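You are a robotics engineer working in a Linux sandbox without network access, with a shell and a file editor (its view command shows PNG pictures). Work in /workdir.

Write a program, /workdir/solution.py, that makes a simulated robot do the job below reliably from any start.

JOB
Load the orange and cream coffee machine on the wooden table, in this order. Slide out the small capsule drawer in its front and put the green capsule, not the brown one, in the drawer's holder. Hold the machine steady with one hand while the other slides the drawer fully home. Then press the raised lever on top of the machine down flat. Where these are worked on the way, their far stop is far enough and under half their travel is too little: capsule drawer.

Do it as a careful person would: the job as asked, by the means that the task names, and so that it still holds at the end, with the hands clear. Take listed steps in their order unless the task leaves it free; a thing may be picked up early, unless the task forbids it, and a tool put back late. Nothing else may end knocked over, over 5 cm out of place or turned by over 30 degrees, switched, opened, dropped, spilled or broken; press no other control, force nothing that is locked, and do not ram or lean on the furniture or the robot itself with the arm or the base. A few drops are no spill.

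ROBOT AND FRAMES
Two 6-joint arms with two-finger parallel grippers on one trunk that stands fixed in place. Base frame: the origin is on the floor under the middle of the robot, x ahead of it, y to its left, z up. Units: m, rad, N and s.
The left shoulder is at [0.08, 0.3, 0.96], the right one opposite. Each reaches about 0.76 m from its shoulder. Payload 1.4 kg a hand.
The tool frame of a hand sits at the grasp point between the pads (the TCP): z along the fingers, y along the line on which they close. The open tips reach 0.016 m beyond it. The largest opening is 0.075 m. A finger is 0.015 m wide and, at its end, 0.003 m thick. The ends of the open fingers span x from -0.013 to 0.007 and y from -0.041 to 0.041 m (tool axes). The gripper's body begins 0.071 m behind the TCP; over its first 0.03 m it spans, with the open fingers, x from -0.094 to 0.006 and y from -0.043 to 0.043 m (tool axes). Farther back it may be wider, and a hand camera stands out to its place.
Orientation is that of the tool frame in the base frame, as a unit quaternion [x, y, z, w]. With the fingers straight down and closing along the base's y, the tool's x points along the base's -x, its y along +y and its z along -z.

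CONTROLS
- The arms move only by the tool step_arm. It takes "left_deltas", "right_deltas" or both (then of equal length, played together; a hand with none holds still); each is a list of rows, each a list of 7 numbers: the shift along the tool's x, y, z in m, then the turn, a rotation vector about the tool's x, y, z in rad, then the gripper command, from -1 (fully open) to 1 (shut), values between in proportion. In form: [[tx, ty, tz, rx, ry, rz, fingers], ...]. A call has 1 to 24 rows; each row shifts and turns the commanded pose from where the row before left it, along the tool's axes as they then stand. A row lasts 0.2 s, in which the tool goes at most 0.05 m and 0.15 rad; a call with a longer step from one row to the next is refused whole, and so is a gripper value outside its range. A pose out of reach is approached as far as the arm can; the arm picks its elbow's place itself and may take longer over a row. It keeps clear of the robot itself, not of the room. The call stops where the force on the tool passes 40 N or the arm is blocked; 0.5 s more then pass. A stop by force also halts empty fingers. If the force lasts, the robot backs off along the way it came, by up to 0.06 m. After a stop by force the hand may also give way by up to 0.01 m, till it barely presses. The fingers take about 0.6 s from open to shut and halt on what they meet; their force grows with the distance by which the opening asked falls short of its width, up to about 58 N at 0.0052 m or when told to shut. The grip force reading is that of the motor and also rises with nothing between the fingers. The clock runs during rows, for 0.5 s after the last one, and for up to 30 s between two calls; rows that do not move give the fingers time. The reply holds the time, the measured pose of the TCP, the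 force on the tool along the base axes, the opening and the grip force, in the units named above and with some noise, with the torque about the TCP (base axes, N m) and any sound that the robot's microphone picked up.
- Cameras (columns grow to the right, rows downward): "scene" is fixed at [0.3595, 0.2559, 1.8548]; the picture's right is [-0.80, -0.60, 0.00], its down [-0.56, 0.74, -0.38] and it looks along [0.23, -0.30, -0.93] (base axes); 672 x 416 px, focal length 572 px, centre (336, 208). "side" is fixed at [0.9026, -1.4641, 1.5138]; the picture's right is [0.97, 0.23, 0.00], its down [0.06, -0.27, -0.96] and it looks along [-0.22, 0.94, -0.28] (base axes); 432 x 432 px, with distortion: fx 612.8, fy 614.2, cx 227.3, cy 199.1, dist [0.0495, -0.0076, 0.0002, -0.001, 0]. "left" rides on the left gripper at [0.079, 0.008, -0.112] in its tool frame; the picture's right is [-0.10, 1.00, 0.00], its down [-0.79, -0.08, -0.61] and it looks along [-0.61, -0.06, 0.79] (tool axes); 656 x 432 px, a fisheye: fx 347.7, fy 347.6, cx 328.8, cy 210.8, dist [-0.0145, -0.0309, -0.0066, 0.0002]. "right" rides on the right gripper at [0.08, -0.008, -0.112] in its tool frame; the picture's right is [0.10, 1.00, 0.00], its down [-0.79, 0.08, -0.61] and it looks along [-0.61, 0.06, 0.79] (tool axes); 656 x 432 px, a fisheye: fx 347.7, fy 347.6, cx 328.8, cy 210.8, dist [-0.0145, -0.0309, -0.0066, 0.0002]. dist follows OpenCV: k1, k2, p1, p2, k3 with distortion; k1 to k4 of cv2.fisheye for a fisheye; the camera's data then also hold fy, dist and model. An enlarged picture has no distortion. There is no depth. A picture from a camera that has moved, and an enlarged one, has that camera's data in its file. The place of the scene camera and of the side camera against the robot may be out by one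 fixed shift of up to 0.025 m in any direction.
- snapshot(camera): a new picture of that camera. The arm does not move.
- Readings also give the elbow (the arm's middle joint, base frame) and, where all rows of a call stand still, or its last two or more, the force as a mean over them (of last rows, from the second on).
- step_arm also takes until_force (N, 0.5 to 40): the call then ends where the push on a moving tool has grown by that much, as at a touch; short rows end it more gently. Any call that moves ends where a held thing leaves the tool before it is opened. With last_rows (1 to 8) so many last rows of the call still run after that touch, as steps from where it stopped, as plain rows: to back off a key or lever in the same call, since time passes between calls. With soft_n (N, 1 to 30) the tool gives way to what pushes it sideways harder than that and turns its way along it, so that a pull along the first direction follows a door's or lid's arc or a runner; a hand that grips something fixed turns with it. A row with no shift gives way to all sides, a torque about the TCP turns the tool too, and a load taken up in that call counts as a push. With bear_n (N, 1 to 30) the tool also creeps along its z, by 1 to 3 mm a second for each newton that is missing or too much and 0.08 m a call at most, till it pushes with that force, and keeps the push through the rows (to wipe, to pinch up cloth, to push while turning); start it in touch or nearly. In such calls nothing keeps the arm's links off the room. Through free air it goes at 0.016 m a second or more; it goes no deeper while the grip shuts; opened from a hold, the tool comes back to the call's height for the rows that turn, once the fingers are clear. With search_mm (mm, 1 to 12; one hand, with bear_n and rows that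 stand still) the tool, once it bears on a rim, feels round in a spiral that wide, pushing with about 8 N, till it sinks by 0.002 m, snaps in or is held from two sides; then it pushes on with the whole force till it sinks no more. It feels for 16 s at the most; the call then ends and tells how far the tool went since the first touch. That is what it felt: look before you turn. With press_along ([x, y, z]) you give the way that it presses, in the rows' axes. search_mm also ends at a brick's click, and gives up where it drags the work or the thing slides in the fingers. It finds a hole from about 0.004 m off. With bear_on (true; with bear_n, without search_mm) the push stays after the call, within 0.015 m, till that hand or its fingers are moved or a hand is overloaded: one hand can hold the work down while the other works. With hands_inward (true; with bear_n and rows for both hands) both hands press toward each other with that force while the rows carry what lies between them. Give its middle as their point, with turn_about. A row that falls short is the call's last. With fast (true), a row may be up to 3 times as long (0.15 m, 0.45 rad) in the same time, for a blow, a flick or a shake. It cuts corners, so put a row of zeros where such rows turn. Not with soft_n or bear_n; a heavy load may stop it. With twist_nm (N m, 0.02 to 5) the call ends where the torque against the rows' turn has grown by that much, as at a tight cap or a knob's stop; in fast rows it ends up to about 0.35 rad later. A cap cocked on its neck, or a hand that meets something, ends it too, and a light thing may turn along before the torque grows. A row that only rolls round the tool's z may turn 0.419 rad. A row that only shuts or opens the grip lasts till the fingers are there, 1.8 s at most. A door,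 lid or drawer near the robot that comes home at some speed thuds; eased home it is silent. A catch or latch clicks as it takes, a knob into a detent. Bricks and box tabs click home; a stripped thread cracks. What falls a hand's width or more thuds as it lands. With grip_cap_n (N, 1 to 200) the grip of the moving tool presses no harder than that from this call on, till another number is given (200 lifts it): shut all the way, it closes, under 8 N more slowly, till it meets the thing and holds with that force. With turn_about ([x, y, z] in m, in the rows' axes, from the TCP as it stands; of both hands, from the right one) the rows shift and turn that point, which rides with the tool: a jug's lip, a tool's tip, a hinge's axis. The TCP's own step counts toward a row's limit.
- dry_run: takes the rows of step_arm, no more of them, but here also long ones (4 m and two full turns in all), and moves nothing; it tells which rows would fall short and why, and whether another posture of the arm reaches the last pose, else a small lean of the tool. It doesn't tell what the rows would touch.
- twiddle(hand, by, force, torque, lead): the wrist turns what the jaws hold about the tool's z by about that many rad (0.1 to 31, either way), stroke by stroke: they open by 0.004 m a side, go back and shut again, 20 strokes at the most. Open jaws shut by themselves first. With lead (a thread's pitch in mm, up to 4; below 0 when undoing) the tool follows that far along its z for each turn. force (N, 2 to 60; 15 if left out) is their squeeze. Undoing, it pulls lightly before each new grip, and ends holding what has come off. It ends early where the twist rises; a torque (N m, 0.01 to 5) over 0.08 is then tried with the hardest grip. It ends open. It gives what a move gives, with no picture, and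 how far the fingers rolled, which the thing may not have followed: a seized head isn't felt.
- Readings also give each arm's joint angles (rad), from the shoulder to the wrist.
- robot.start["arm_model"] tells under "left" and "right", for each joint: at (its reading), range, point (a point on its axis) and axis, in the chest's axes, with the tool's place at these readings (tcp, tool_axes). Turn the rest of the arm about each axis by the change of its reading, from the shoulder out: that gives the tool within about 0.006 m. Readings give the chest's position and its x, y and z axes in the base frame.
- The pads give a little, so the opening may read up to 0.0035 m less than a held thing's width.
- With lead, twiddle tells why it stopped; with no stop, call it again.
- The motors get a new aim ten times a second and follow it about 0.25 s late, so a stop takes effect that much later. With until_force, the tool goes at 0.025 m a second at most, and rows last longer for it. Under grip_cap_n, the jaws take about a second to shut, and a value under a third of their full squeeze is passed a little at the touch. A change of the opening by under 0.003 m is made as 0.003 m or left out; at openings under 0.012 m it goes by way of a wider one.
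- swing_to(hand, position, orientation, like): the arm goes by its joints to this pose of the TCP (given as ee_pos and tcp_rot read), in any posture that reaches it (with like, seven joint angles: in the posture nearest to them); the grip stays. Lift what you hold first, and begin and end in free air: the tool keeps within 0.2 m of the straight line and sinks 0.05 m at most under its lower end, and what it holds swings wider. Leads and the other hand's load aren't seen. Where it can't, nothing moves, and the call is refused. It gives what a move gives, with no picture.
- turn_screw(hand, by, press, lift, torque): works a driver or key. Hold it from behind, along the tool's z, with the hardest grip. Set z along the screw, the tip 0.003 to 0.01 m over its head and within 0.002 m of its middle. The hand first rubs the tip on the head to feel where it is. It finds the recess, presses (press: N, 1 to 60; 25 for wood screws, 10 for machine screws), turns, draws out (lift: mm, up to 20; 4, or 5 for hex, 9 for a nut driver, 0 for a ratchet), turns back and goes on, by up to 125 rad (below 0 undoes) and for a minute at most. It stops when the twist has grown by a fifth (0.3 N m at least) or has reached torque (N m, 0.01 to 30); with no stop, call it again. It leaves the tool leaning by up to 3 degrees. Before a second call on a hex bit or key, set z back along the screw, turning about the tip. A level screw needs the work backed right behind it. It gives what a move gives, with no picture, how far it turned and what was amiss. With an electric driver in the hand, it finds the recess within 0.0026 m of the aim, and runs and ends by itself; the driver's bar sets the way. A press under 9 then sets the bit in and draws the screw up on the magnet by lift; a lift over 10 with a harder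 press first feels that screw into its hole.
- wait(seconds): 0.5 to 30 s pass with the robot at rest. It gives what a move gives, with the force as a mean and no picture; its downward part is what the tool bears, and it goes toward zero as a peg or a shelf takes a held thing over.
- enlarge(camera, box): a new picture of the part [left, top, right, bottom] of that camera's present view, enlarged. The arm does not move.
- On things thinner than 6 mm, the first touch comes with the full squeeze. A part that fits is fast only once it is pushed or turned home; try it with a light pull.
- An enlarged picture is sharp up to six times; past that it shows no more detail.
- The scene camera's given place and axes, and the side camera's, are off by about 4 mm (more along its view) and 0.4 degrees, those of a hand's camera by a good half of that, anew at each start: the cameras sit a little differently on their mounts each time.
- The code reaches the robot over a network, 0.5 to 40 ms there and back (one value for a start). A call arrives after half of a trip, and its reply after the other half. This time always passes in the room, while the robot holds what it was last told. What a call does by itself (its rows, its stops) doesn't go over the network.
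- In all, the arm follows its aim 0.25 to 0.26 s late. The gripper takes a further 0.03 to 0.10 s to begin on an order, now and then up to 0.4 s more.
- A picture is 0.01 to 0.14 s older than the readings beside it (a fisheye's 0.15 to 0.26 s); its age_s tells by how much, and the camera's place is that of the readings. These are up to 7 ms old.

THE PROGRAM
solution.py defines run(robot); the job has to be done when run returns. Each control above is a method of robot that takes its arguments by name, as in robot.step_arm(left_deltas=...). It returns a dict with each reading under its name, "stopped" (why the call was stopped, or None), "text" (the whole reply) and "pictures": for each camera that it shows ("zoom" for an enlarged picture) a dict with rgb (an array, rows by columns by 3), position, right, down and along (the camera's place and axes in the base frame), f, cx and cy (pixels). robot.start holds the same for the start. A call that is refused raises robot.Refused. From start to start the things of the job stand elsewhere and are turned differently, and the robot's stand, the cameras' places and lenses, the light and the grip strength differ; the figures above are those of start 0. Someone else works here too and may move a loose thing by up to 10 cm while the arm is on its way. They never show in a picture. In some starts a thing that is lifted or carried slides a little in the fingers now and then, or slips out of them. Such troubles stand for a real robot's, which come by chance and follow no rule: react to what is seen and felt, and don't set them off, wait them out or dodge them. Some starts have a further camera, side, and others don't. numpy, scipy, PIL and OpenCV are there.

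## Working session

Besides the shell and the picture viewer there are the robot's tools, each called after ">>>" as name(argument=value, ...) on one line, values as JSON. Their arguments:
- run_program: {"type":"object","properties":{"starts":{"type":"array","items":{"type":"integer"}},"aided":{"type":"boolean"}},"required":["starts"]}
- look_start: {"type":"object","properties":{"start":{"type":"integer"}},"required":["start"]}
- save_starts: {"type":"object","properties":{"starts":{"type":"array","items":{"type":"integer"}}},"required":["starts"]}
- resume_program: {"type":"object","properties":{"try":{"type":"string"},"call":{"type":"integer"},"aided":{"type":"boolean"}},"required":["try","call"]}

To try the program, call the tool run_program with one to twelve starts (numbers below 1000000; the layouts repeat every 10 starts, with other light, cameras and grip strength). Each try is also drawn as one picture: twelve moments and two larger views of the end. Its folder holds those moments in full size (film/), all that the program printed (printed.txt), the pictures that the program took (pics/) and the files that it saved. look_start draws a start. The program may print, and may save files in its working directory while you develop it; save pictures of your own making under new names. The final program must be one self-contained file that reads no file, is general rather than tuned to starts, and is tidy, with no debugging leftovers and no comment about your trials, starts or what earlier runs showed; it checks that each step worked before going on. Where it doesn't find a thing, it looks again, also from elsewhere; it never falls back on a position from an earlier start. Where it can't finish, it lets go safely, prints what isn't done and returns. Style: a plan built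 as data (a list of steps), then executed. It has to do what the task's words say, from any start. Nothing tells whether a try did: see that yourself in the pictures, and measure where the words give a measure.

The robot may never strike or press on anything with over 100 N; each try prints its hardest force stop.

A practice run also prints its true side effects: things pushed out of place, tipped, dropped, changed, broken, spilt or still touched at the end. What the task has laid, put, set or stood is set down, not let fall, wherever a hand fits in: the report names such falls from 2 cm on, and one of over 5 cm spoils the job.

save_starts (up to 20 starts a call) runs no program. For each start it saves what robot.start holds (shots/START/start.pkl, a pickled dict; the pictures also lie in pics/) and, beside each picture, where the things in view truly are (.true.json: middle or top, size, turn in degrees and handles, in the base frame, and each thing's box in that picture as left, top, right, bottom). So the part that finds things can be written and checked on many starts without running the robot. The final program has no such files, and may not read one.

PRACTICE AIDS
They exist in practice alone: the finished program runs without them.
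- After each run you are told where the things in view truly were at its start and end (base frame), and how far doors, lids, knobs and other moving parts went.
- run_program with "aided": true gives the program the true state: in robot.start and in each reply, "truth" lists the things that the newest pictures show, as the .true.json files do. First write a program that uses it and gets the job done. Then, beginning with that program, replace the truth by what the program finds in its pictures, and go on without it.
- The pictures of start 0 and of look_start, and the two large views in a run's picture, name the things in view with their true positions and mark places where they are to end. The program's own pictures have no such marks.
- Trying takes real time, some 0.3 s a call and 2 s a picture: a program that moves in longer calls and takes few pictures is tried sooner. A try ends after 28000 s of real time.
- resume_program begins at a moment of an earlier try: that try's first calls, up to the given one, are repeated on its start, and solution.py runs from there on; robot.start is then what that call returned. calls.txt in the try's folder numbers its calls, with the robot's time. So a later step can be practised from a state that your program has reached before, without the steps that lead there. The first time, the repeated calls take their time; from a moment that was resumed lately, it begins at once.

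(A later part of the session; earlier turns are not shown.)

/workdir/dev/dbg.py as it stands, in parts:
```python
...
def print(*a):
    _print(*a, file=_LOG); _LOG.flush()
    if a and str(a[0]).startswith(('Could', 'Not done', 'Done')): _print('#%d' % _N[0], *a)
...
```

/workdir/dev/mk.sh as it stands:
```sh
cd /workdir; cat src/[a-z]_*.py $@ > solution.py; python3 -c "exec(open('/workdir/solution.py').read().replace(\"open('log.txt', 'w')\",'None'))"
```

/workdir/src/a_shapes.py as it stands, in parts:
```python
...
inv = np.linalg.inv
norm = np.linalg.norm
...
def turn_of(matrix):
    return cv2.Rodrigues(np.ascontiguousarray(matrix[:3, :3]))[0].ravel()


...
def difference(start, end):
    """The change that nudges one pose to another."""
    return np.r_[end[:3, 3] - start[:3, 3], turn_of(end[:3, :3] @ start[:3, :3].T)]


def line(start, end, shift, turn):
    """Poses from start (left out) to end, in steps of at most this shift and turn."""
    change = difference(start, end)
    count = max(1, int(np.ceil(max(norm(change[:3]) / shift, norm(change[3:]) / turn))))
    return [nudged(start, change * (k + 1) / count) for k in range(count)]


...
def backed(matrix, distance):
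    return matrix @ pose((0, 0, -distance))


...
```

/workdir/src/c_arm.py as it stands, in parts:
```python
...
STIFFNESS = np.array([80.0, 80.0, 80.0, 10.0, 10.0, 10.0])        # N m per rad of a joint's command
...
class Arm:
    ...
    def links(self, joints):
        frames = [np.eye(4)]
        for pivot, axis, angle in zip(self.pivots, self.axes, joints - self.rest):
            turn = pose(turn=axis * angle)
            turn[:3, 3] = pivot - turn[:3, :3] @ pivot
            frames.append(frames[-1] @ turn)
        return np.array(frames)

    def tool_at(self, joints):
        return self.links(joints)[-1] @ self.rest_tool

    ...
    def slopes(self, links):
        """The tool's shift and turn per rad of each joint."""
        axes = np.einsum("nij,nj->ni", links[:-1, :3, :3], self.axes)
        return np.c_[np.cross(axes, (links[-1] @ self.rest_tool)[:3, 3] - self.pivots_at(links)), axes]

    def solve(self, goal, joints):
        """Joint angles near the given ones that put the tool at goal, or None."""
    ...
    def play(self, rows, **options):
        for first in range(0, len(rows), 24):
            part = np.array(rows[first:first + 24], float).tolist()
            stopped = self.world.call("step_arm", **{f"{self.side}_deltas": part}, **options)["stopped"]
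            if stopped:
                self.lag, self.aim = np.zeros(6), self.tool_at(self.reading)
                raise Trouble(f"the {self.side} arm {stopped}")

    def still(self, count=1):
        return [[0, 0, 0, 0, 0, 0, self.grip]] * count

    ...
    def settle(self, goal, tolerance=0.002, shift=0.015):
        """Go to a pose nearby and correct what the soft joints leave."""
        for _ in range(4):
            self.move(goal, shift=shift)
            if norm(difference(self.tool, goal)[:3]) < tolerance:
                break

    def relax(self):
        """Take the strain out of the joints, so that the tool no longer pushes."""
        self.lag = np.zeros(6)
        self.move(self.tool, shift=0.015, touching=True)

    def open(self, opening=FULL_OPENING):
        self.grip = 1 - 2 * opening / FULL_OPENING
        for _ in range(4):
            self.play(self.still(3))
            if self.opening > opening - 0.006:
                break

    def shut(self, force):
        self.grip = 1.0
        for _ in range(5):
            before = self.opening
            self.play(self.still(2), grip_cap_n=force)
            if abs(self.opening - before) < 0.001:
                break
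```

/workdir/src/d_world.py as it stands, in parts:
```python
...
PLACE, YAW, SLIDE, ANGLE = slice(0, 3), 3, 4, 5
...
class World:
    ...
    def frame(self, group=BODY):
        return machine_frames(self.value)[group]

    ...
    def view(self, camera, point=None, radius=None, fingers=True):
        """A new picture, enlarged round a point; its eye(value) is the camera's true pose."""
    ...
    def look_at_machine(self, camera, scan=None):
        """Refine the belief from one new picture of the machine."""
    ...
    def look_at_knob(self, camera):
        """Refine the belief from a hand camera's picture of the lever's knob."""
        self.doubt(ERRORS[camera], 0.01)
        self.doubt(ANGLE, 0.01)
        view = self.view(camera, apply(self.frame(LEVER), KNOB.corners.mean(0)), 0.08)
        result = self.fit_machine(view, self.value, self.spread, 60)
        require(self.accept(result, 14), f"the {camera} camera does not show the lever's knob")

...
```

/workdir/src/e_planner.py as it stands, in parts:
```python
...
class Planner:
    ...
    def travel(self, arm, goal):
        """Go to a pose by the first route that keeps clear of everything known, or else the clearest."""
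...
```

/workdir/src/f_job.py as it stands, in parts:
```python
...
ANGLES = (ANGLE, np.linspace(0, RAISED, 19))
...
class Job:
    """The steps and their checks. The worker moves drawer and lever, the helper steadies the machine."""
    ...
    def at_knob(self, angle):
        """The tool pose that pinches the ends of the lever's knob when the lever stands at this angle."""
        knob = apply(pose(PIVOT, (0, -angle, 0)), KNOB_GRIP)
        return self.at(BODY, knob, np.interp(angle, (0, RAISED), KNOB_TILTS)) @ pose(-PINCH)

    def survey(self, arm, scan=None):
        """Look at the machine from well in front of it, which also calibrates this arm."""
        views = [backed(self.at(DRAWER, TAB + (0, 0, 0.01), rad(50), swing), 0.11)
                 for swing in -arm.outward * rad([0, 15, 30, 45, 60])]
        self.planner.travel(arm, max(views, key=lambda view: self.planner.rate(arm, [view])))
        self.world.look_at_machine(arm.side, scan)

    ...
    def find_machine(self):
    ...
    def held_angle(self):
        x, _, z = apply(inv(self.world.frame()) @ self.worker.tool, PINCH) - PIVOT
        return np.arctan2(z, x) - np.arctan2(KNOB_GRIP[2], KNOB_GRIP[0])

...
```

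```bash
cd /workdir && cat > dev/exp3.py <<'EOF'
def _run(robot):
    job = Job(robot); world = job.world
    job.find_machine(); arm = job.worker
    job.survey(arm)
    world.look_at_machine("scene", ANGLES)
    for distance in (0.07, 0.035):
        job.planner.travel(arm, backed(job.at_knob(world.value[ANGLE]), distance))
        world.look_at_knob(arm.side)
    arm.settle(job.at_knob(world.value[ANGLE]))
    arm.shut(40)
    print('pivots', arm.pivots, 'axes', arm.axes, 'tool', arm.rest_tool, 'joints', arm.joints)
    def rows_to(q):
        rows = []
        for aim in line(arm.aim, arm.tool_at(q), 0.02, 0.1):
            step = inv(arm.aim) @ aim; rows.append([*step[:3, 3], *turn_of(step), arm.grip]); arm.aim = aim
        return rows
    for force in (8, 11, 14, 17, 20, 23):
        angle = job.held_angle()
        way = world.frame()[:3, :3] @ (np.sin(angle / 3), 0, -np.cos(angle / 3))
        lead = arm.slopes(arm.links(arm.joints))[:, :3] @ (force * way) / STIFFNESS
        q = arm.reading.copy()
        print('force', force, 'lead', lead, 'tcp lead', norm(difference(arm.tool_at(q), arm.tool_at(q + lead))[:3]))
        up = rows_to(q + lead) + arm.still(3); down = rows_to(q) + arm.still()
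        print('rows', len(up), len(down))
        try: arm.play(up + down)
        except Trouble as e: print(e)
        print('angle', np.degrees(job.held_angle()))
        arm.relax()
        world.view('scene')
    arm.open()
EOF
sh dev/mk.sh dev/dbg.py dev/exp3.py; head -5 runs/015_start0/calls.txt | cut -c1-300
```

```text
1 0.1 s enlarge
2 0.5 s enlarge
3 3.8 s step_arm
4 3.9 s enlarge
5 5.8 s step_arm
```

>>> run_program(starts=[46], aided=true)

```text
start 46: the program ran to its end; ended at 48 s after 33 calls; force stops 1, the hardest at 163 N; side effects: brewer is still touched; picture: runs/016_start46/film.png
truly, at the start (base frame, m): capsule drawer middle [0.528, -0.011, 0.924], slid to 0.0001 (shut 0.0, open 0.072); coffee capsule middle [0.459, -0.163, 0.764], turned -139.0 degrees; capsule holder top [0.551, -0.003, 0.924], turned -72.0 degrees; capsule coffee machine middle [0.637, 0.025, 0.871], turned -72.0 degrees; piercing lever middle [0.611, 0.016, 1.079], turned to 54.3 degrees (shut 0.0, open 55.0); coffee capsule middle [0.45, -0.24, 0.764], turned -180.0 degrees; crumb of crust middle [0.378, 0.244, 0.753], turned -46.0 degrees; crumb of crust middle [0.425, 0.24, 0.752], turned 180.0 degrees; crumb of crust middle [0.4, 0.224, 0.752], turned -113.0 degrees; crumb of crust middle [0.355, 0.228, 0.751], turned 22.0 degrees; napkin middle [0.427, 0.387, 0.751], its own corners [[0.57, 0.525, 0.751], [0.31, 0.532, 0.753], [0.295, 0.266, 0.751], [0.555, 0.259, 0.752]], 100% lying open; mandarin middle [0.658, 0.27, 0.779], turned 180.0 degrees; short coffee button middle [0.537, 0.033, 0.995], slid to -0.0 (shut 0.0, open 0.002); fruit bowl middle [0.7, 0.27, 0.779], turned -180.0 degrees; long coffee button middle [0.561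, -0.041, 0.995], slid to -0.0 (shut 0.0, open 0.002); mandarin middle [0.713, 0.242, 0.778], turned 180.0 degrees
truly, at the end (base frame, m): capsule drawer middle [0.53, -0.01, 0.924], slid to 0.0 (shut 0.0, open 0.072); coffee capsule middle [0.459, -0.163, 0.764], turned -139.0 degrees; capsule holder top [0.552, -0.003, 0.924], turned -72.0 degrees; capsule coffee machine middle [0.639, 0.025, 0.871], turned -72.0 degrees; piercing lever middle [0.575, 0.004, 1.003], turned to 0.4 degrees (shut 0.0, open 55.0); long coffee button middle [0.563, -0.04, 0.995], slid to -0.0 (shut 0.0, open 0.002); short coffee button middle [0.539, 0.034, 0.995], slid to -0.0 (shut 0.0, open 0.002); crumb of crust middle [0.378, 0.244, 0.753], turned -46.0 degrees; crumb of crust middle [0.425, 0.24, 0.752], turned 180.0 degrees; crumb of crust middle [0.4, 0.224, 0.752], turned -113.0 degrees; crumb of crust middle [0.355, 0.228, 0.751], turned 22.0 degrees; napkin middle [0.427, 0.387, 0.751], its own corners [[0.57, 0.525, 0.751], [0.31, 0.532, 0.753], [0.295, 0.266, 0.751], [0.555, 0.259, 0.752]], 100% lying open; mandarin middle [0.658, 0.27, 0.779], turned 180.0 degrees; coffee machine tank middle [0.755, 0.058, 0.877], turned -163.0 degrees; fruit bowl middle [0.7, 0.27, 0.779], turned -180.0 degrees; coffee capsule middle [0.45, -0.24, 0.764], turned -180.0 degrees
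truly, parts that move: capsule drawer slides from 0 (shut) to 72 (open) mm: 0.1 at the start, 0 to 0.1 on the way, 0 at the end; piercing lever turns from 0 (shut) to 55 (open) degrees: 54.3 at the start, 0.4 to 54.3 on the way, 0.4 at the end; short coffee button slides from 0 (shut) to 2 (open) mm: -0 at the start, -0 to -0 on the way, -0 at the end; long coffee button slides from 0 (shut) to 2 (open) mm: -0 at the start, -0 to -0 on the way, -0 at the end
```

```bash
cd /workdir && cut -c1-260 runs/016_start46/log.txt | tail -n 62
```

```text
  #8 t7.5 r n3  uvz [102.   -2.1 381.4] F(uvz) [ 5.9  1.2 -3.4] w 0.0749  
  #9 pic right
     machine fit n 23 share 0.72 s 0.0008 lev 54.5 corr [ 0.4 -2.2  0.9]
  #10 t9.0 r n4  uvz [ 72.6  -2.7 387. ] F(uvz) [ 5.7  1.4 -1.8] w 0.0749  
  #11 t9.9 r n2  uvz [ 72.    0.2 386.6] F(uvz) [ 5.3  0.9 -1.1] w 0.0749  
     settled [-0.4 -0.2 -0.8]
  #12 t12.4 r n2 {'grip_cap_n': 40} uvz [ 70.7  -0.4 384.6] F(uvz) [ 3.7  0.9 -0.8] w 0.0418  
  #13 t13.3 r n2 {'grip_cap_n': 40} uvz [ 70.7  -0.4 384.6] F(uvz) [3.1 0.6 0.1] w 0.0418  
pivots [[ 0.06  -0.3    0.919]
 [ 0.08  -0.3    0.96 ]
 [ 0.199 -0.301  1.196]
 [ 0.441 -0.302  1.125]
 [ 0.481 -0.302  1.051]
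 [ 0.442 -0.302  1.016]] axes [[ 0.     0.     1.   ]
 [ 0.005  1.     0.   ]
 [ 0.005  1.     0.   ]
 [ 0.005  1.     0.   ]
 [-1.     0.005 -0.008]
 [ 0.008 -0.005 -1.   ]] tool [[-1.    -0.     0.008  0.399]
 [-0.     1.    -0.005 -0.303]
 [-0.008 -0.005 -1.     0.884]
 [ 0.     0.     0.     1.   ]] joints [ 0.641  0.337  1.583 -0.341  1.898 -0.001]
force 8 lead [ 0.004  0.049  0.048  0.186 -0.     0.   ] tcp lead 0.09228364713368761
rows 8 6
  #14 t16.7 r n14  uvz [ 70.7  -1.5 384.1] F(uvz) [ 5.1  2.  -0.6] w 0.0418  
angle 54.37749509174875
  #15 t17.6 r n2  uvz [ 70.7  -1.9 384.1] F(uvz) [ 5.4  1.7 -1.3] w 0.0418  
  #16 pic scene s=0.0000
force 11 lead [ 0.006  0.067  0.066  0.257 -0.001  0.   ] tcp lead 0.12591402691206174
rows 10 8
  #17 t21.8 r n18  uvz [ 71.2  -1.4 384.2] F(uvz) [2.8 1.3 0.6] w 0.0418  
angle 54.278916362608676
  #18 t22.8 r n2  uvz [ 71.   -1.8 385.2] F(uvz) [ 3.7  1.8 -1.6] w 0.0418  
  #19 pic scene lev=54.2
force 14 lead [ 0.008  0.086  0.084  0.327 -0.001  0.   ] tcp lead 0.15867604692917475
rows 11 9
  #20 t27.4 r n20  uvz [ 72.5  -2.1 383.2] F(uvz) [0.2 0.6 0.7] w 0.0418  
angle 53.68642524434327
  #21 t28.4 r n2  uvz [ 72.6  -2.1 383.2] F(uvz) [ 3.6  1.  -1.1] w 0.0418  
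  #22 pic scene lev=53.6
force 17 lead [ 0.009  0.104  0.102  0.397 -0.003 -0.   ] tcp lead 0.1903393775939194
rows 13 11
  #23 t33.8 r n24  uvz [ 74.6  -2.  380.5] F(uvz) [ 5.2  1.6 -1.1] w 0.0418  
angle 52.553392498794906
  #24 t34.7 r n2  uvz [ 74.9  -3.2 380.6] F(uvz) [1.  0.4 0.7] w 0.0418  
  #25 pic scene lev=52.6
force 20 lead [ 0.011  0.123  0.12   0.469 -0.006 -0.   ] tcp lead 0.22112271425505842
rows 15 13
  #26 t40.1 r n24  uvz [ 88.1  -2.2 368.1] F(uvz) [4.1 1.1 2. ] w 0.0418   err [ -6  37 -47 -47  -5 -16]
  #27 t41.5 r n4  uvz [ 83.1  -1.5 374.5] F(uvz) [12.2  3.3 -0.1] w 0.0418   err [ -3  23 -15 -52  -7  -9]
angle 48.870983764752175
  #28 t42.4 r n2  uvz [ 83.5  -2.3 374.3] F(uvz) [ 3.   1.8 -0.4] w 0.0418  
  #29 pic scene lev=48.6
force 23 lead [ 0.011  0.141  0.138  0.539 -0.012  0.   ] tcp lead 0.2479899991973964
rows 16 14
  #30 t46.0 r n24  uvz [130.8  -5.6 255.8] F(uvz) [1.3 0.7 2.1] w 0.0425 stopped in row 15 (right hand): the force on the tool passed its limit ['heard: click'] err [ -28  -35  -54 -367   -1  -97]
the right arm stopped in row 15 (right hand): the force on the tool passed its limit at 163 N (the readings are from after the stop); the commanded pose is now the measured one
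angle 0.4533992591547848
  #31 t47.0 r n2  uvz [130.8  -5.6 255.8] F(uvz) [3.  1.  1.2] w 0.0425  
  #32 pic scene M=[0.639,0.025]/-72.0/0 lev=0.4
  #33 t48.4 r n3  uvz [130.1  -5.5 256.8] F(uvz) [2.3 0.8 0.4] w 0.0749  
belief [ 0.631  0.031  0.751  3.456  0.001  0.95  -0.012 -0.002 -0.001 -0.004  0.006 -0.001  0.     0.     0.     0.     0.     0.    -0.001  0.032 -0.005  0.036 -0.02   0.067] cpu 2
```

```bash
cd /workdir && for r in 015_start21 015_start35 014_start3 014_start14 012_start8; do echo == $r; awk '/> press_lever/{p=1} p' runs/$r/log.txt | grep -E "err|^force|click" | sed -e 's/w 0.04[0-9]*//' | cut -c1-150 | paste - - | awk '{$1=$1};1' | cut -c1-170 | head -16; done
```

```text
== 015_start21
#107 t151.1 r n5 uvz [ 76.6 -1.5 381. ] F(uvz) [-9.9 -0.4 1.8] err [ 6 -16 29 83 3 -1] force 2.0 angle 52.1
#108 t152.0 r n2 uvz [ 82.5 -0.8 376.1] F(uvz) [-9.4 -0.4 1.9] err [ 8 -18 36 80 15 3] force 2.0 angle 49.4
#109 t153.0 r n2 uvz [ 89.1 -0.5 372.1] F(uvz) [-8.8 -0. 2. ] err [ 8 -13 33 80 14 6] force 2.0 angle 46.8
#110 t153.9 r n2 uvz [ 94. -1.3 366.3] F(uvz) [-2.3 1.8 0.7] err [ 7 -14 31 85 16 7] force 2.0 angle 44.1
#111 t154.8 r n2 uvz [ 99.3 -0.4 361.9] F(uvz) [-6.1 0.3 0.5] err [ 9 -11 30 86 15 8] force 2.0 angle 41.7
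#112 t156.2 r n4 uvz [106.3 -1.1 351.9] F(uvz) [-4.1 0.2 3.3] err [ 6 2 43 107 6 6] force 4.0 angle 37.4
#113 t157.3 r n3 uvz [115.1 -0.2 340.9] F(uvz) [-3.5 1. 2.2] err [ 7 7 36 104 6 4] force 4.0 angle 32.4
#114 t158.2 r n2 uvz [122.3 -0.2 329. ] F(uvz) [-1.6 1.1 0.2] err [ 7 9 19 109 9 9] force 4.0 angle 27.5
#115 t159.3 r n3 uvz [126. -0.1 322.5] F(uvz) [1.1 1.4 0.6] err [ 7 18 24 107 5 11] force 4.0 angle 24.8
#116 t160.4 r n3 uvz [130.4 0.1 312.1] F(uvz) [2.3 2. 0.3] err [ 7 25 24 103 4 13] force 4.0 angle 20.8
#117 t161.6 r n3 uvz [134.7 -0. 299.8] F(uvz) [3.1 2.1 0.6] err [ 5 29 21 99 -6 14] force 4.0 angle 16.1
#118 t162.7 r n3 uvz [138.2 -0. 289. ] F(uvz) [0.8 1.7 2.9] err [ 2 29 32 81 -10 14] force 4.0 angle 12.0
#119 t163.6 r n2 uvz [140.6 0.3 272.9] F(uvz) [ 0.9 -0. 0.7] err [ 1 31 11 94 -2 18] force 4.0 angle 6.2
#120 t164.8 r n3 uvz [141.6 0.5 256.9] F(uvz) [4.9 1.4 0. ] ['heard: click'] err [ 0 25 24 72 -3 20] force 4.0 angle 0.4
== 015_start35
#111 t170.9 l n4 uvz [ 79.1 2.6 382.2] F(uvz) [-6.8 4. 4.1] err [ 12 -10 25 79 23 19] force 2.0 angle 51.6
#112 t171.8 l n2 uvz [ 85.9 1.9 377.3] F(uvz) [-4.5 0.4 1. ] err [11 -6 21 82 19 20] force 2.0 angle 48.7
#113 t172.8 l n2 uvz [ 92.2 2.6 372.2] F(uvz) [-4.4 2.9 0.8] err [10 -4 15 88 19 22] force 2.0 angle 46.0
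#114 t173.7 l n2 uvz [ 97. 1.3 367.1] F(uvz) [-3.2 1.1 0.4] err [12 -5 11 75 14 22] force 2.0 angle 43.5
#115 t175.1 l n4 uvz [104.2 2.5 359.7] F(uvz) [-3.8 1.7 2.9] err [ 7 5 30 103 -4 12] force 4.0 angle 40.0
#116 t176.0 l n2 uvz [111.8 2.1 349.8] F(uvz) [-1.8 0.4 2.2] err [ 6 9 18 95 -10 12] force 4.0 angle 35.6
#117 t177.0 l n2 uvz [118.6 1.9 341.6] F(uvz) [-1.8 -0.1 0.2] err [ 6 11 16 88 -16 12] force 4.0 angle 31.9
#118 t178.1 l n3 uvz [124.6 1.7 330.4] F(uvz) [ 1. -0.2 1.8] err [ 6 29 11 97 -21 13] force 4.0 angle 27.5
#119 t179.2 l n3 uvz [130. 0.3 316.8] F(uvz) [ 3.1 -1.4 2.1] err [ 3 30 16 80 -24 6] force 4.0 angle 22.4
#120 t180.4 l n3 uvz [135.3 -0.2 301.8] F(uvz) [ 1.2 -0.8 1.9] err [ 1 32 7 85 -25 8] force 4.0 angle 16.7
#121 t181.5 l n3 uvz [139.9 -0.2 285.3] F(uvz) [ 2.7 -1.1 1. ] err [ 0 30 7 79 -25 9] force 4.0 angle 10.6
#122 t182.7 l n3 uvz [143. 0.2 261.7] F(uvz) [ 2.1 -1.9 0.6] err [ 2 19 5 69 -15 3] force 4.0 angle 2.1
#123 t183.8 l n3 uvz [142.5 0.3 254.4] F(uvz) [ 6.7 -4.6 0.4] ['heard: click'] err [ -1 26 16 61 -22 12] force 4.0 angle -0.5
== 014_start3
force 4.0 angle 51.1 force 4.0 angle 48.0
force 4.0 angle 45.1 force 4.0 angle 43.0
force 6.0 angle 39.6 force 6.0 angle 36.0
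force 6.0 angle 32.5 force 6.0 angle 29.9
force 6.0 angle 28.7 force 4.0 angle 26.1
force 6.0 angle 23.2 force 6.0 angle 21.9
force 8.0 angle 14.3 force 8.0 angle 3.8
#125 t173.0 r n3 uvz [145. -1.2 253. ] F(uvz) [2.8 2.2 6.4] ['heard: click'] force 8.0 angle -1.0
== 014_start14
force 4.0 angle 51.6 force 4.0 angle 49.2
force 6.0 angle 46.3 force 6.0 angle 42.2
force 6.0 angle 38.0 force 6.0 angle 34.5
force 6.0 angle 32.2 force 8.0 angle 28.8
force 8.0 angle 25.0 force 8.0 angle 20.8
force 8.0 angle 15.3 force 8.0 angle 7.8
#108 t143.4 r n3 uvz [145.6 0.9 256.4] F(uvz) [ 1.4 -0.1 4.4] ['heard: click'] force 8.0 angle 0.2
== 012_start8
force 2.0 angle 52.93562016323729 force 4.0 angle 50.581125953378404
force 6.0 angle 46.48927577829141 force 6.0 angle 41.2965128299369
force 6.0 angle 35.692444489241424 force 6.0 angle 31.113770548200087
force 6.0 angle 26.385869209817532 force 6.0 angle 23.73120625796419
force 8.0 angle 17.952532987979186 force 8.0 angle 11.34775842606834
#34 t27.1 l n3 uvz [140.1 0.9 258.5] F(uvz) [0. 0.1 2.4] ['heard: click'] force 8.0 angle 1.0719845354684676
force 8.0 angle 0.8550033178079782 force 10.0 angle 0.5216690895146963
force 12.0 angle 0.2846175566306473
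```

```bash
cd /workdir && cat > dev/exp3.py <<'EOF'
def _run(robot):
    job = Job(robot); world = job.world
    job.find_machine(); arm = job.worker
    job.survey(arm)
    world.look_at_machine("scene", ANGLES)
    for distance in (0.07, 0.035):
        job.planner.travel(arm, backed(job.at_knob(world.value[ANGLE]), distance))
        world.look_at_knob(arm.side)
    arm.settle(job.at_knob(world.value[ANGLE]))
    arm.shut(30)
    def rows_to(q):
        rows = []
        for aim in line(arm.aim, arm.tool_at(q), 0.04, 0.14):
            step = inv(arm.aim) @ aim; rows.append([*step[:3, 3], *turn_of(step), arm.grip]); arm.aim = aim
        return rows
    force, clicks = 3.0, world.clicks
    for k in range(70):
        angle = job.held_angle()
        out = min(force * np.sin(angle), 2 + 0.25 * force)
        push = world.frame()[:3, :3] @ (out, 0, -np.sqrt(force ** 2 - out ** 2))
        tangent = world.frame()[:3, :3] @ (np.sin(angle), 0, -np.cos(angle))
        base = arm.solve(job.at_knob(angle), arm.joints)
        S = arm.slopes(arm.links(base))[:, :3]
        lead = S @ push / STIFFNESS
        q = arm.reading + base - arm.joints
        up = rows_to(q + lead) + arm.still(2); down = rows_to(q + lead * min(1, 4 / force)) + arm.still()
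        try: arm.play(up + down)
        except Trouble as e: print(e)
        after = job.held_angle(); gain = np.degrees(angle - after)
        kk = 1 / (tangent @ np.linalg.inv(S.T @ (S / STIFFNESS[:, None])) @ tangent) 
        print('force %.1f tang %.1f k %.0f angle %.1f -> %.1f  R~ %.1f' % (force, push @ tangent, 1 / kk, np.degrees(angle), np.degrees(after), push @ tangent - (angle - after) * 0.166 / kk))
        force += np.clip(1.2 - 0.6 * gain, -5, 1.2)
        force = max(force, 2)
        if world.clicks > clicks or force > 30: break
    arm.relax()
    world.view('scene')
    arm.open()
EOF
sh dev/mk.sh dev/dbg.py dev/exp3.py
```

```text
(no output)
```

>>> run_program(starts=[46], aided=true)

```text
start 46: the program ran to its end; ended at 76 s after 46 calls; force stops 0; side effects: none; picture: runs/017_start46/film.png
truly, at the start (base frame, m): capsule drawer middle [0.528, -0.011, 0.924], slid to 0.0001 (shut 0.0, open 0.072); coffee capsule middle [0.459, -0.163, 0.764], turned -139.0 degrees; capsule holder top [0.551, -0.003, 0.924], turned -72.0 degrees; capsule coffee machine middle [0.637, 0.025, 0.871], turned -72.0 degrees; piercing lever middle [0.611, 0.016, 1.079], turned to 54.3 degrees (shut 0.0, open 55.0); coffee capsule middle [0.45, -0.24, 0.764], turned -180.0 degrees; crumb of crust middle [0.378, 0.244, 0.753], turned -46.0 degrees; crumb of crust middle [0.425, 0.24, 0.752], turned 180.0 degrees; crumb of crust middle [0.4, 0.224, 0.752], turned -113.0 degrees; crumb of crust middle [0.355, 0.228, 0.751], turned 22.0 degrees; napkin middle [0.427, 0.387, 0.751], its own corners [[0.57, 0.525, 0.751], [0.31, 0.532, 0.753], [0.295, 0.266, 0.751], [0.555, 0.259, 0.752]], 100% lying open; mandarin middle [0.658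, 0.27, 0.779], turned 180.0 degrees; short coffee button middle [0.537, 0.033, 0.995], slid to -0.0 (shut 0.0, open 0.002); fruit bowl middle [0.7, 0.27, 0.779], turned -180.0 degrees; long coffee button middle [0.561, -0.041, 0.995], slid to -0.0 (shut 0.0, open 0.002); mandarin middle [0.713, 0.242, 0.778], turned 180.0 degrees
truly, at the end (base frame, m): capsule drawer middle [0.528, -0.011, 0.924], slid to 0.0 (shut 0.0, open 0.072); coffee capsule middle [0.459, -0.163, 0.764], turned -139.0 degrees; capsule holder top [0.551, -0.003, 0.924], turned -72.0 degrees; capsule coffee machine middle [0.637, 0.025, 0.871], turned -72.0 degrees; piercing lever middle [0.573, 0.004, 1.003], turned to 0.7 degrees (shut 0.0, open 55.0); short coffee button middle [0.537, 0.033, 0.995], slid to -0.0 (shut 0.0, open 0.002); long coffee button middle [0.561, -0.041, 0.995], slid to -0.0 (shut 0.0, open 0.002); crumb of crust middle [0.378, 0.244, 0.753], turned -46.0 degrees; crumb of crust middle [0.425, 0.24, 0.752], turned 180.0 degrees; crumb of crust middle [0.4, 0.224, 0.752], turned -113.0 degrees; crumb of crust middle [0.355, 0.228, 0.751], turned 22.0 degrees; napkin middle [0.427, 0.387, 0.751], its own corners [[0.57, 0.525, 0.751], [0.31, 0.532, 0.753], [0.295, 0.266, 0.751], [0.555, 0.259, 0.752]], 100% lying open; mandarin middle [0.658, 0.27, 0.779], turned 180.0 degrees; coffee machine tank middle [0.753, 0.057, 0.877], turned -163.0 degrees; fruit bowl middle [0.7, 0.27, 0.779], turned -180.0 degrees; mandarin middle [0.713, 0.242, 0.778], turned 180.0 degrees
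truly, parts that move: capsule drawer slides from 0 (shut) to 72 (open) mm: 0.1 at the start, 0 to 0.1 on the way, 0 at the end; piercing lever turns from 0 (shut) to 55 (open) degrees: 54.3 at the start, 0.7 to 54.3 on the way, 0.7 at the end; short coffee button slides from 0 (shut) to 2 (open) mm: -0 at the start, -0 to -0 on the way, -0 at the end; long coffee button slides from 0 (shut) to 2 (open) mm: -0 at the start, -0 to -0 on the way, -0 at the end
```

```bash
cd /workdir && grep -E "^force|stopped|click" runs/017_start46/log.txt | cut -c1-160
```

```text
force 3.0 tang 3.0 k 925 angle 55.0 -> 54.8  R~ 2.4
force 4.1 tang 4.0 k 921 angle 54.8 -> 54.8  R~ 4.0
force 5.3 tang 5.1 k 921 angle 54.8 -> 54.4  R~ 4.1
force 6.2 tang 5.9 k 910 angle 54.4 -> 54.4  R~ 5.9
force 7.4 tang 6.8 k 910 angle 54.4 -> 54.5  R~ 7.2
force 8.6 tang 7.8 k 916 angle 54.5 -> 54.3  R~ 7.2
force 9.7 tang 8.6 k 904 angle 54.3 -> 54.1  R~ 8.2
force 10.8 tang 9.5 k 894 angle 54.1 -> 54.2  R~ 9.7
force 12.0 tang 10.4 k 899 angle 54.2 -> 53.9  R~ 9.6
force 13.0 tang 11.3 k 880 angle 53.9 -> 53.3  R~ 9.9
force 13.9 tang 12.0 k 851 angle 53.3 -> 52.6  R~ 10.1
force 14.6 tang 12.7 k 812 angle 52.6 -> 51.1  R~ 9.3
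force 15.0 tang 13.1 k 741 angle 51.1 -> 49.8  R~ 10.2
force 15.4 tang 13.6 k 678 angle 49.8 -> 46.9  R~ 8.0
force 14.8 tang 13.5 k 557 angle 46.9 -> 42.8  R~ 6.9
force 13.6 tang 12.8 k 413 angle 42.8 -> 39.0  R~ 8.2
force 12.5 tang 12.1 k 306 angle 39.0 -> 32.7  R~ 6.5
force 9.9 tang 9.9 k 183 angle 32.7 -> 27.1  R~ 6.9
force 7.7 tang 7.7 k 121 angle 27.1 -> 24.3  R~ 6.7
force 7.2 tang 7.2 k 105 angle 24.3 -> 23.6  R~ 7.1
force 8.1 tang 8.1 k 102 angle 23.6 -> 22.0  R~ 7.6
force 8.3 tang 8.3 k 98 angle 22.0 -> 20.1  R~ 7.7
force 8.3 tang 8.3 k 97 angle 20.1 -> 18.7  R~ 7.9
force 8.7 tang 8.7 k 98 angle 18.7 -> 17.7  R~ 8.4
force 9.3 tang 9.3 k 100 angle 17.7 -> 14.9  R~ 8.5
force 8.8 tang 8.8 k 110 angle 14.9 -> 13.0  R~ 8.2
force 8.9 tang 8.9 k 120 angle 13.0 -> 12.1  R~ 8.6
force 9.6 tang 9.6 k 125 angle 12.1 -> 7.6  R~ 7.9
force 8.1 tang 8.1 k 158 angle 7.6 -> 2.6  R~ 5.8
  #43 t73.0 r n5  uvz [141.6  -2.9 259.4] F(uvz) [1.5 1.5 0. ] w 0.0418  ['heard: click'] err [ 0 19  8 93  1  1]
force 6.3 tang 6.3 k 202 angle 2.6 -> 1.3  R~ 5.5
```

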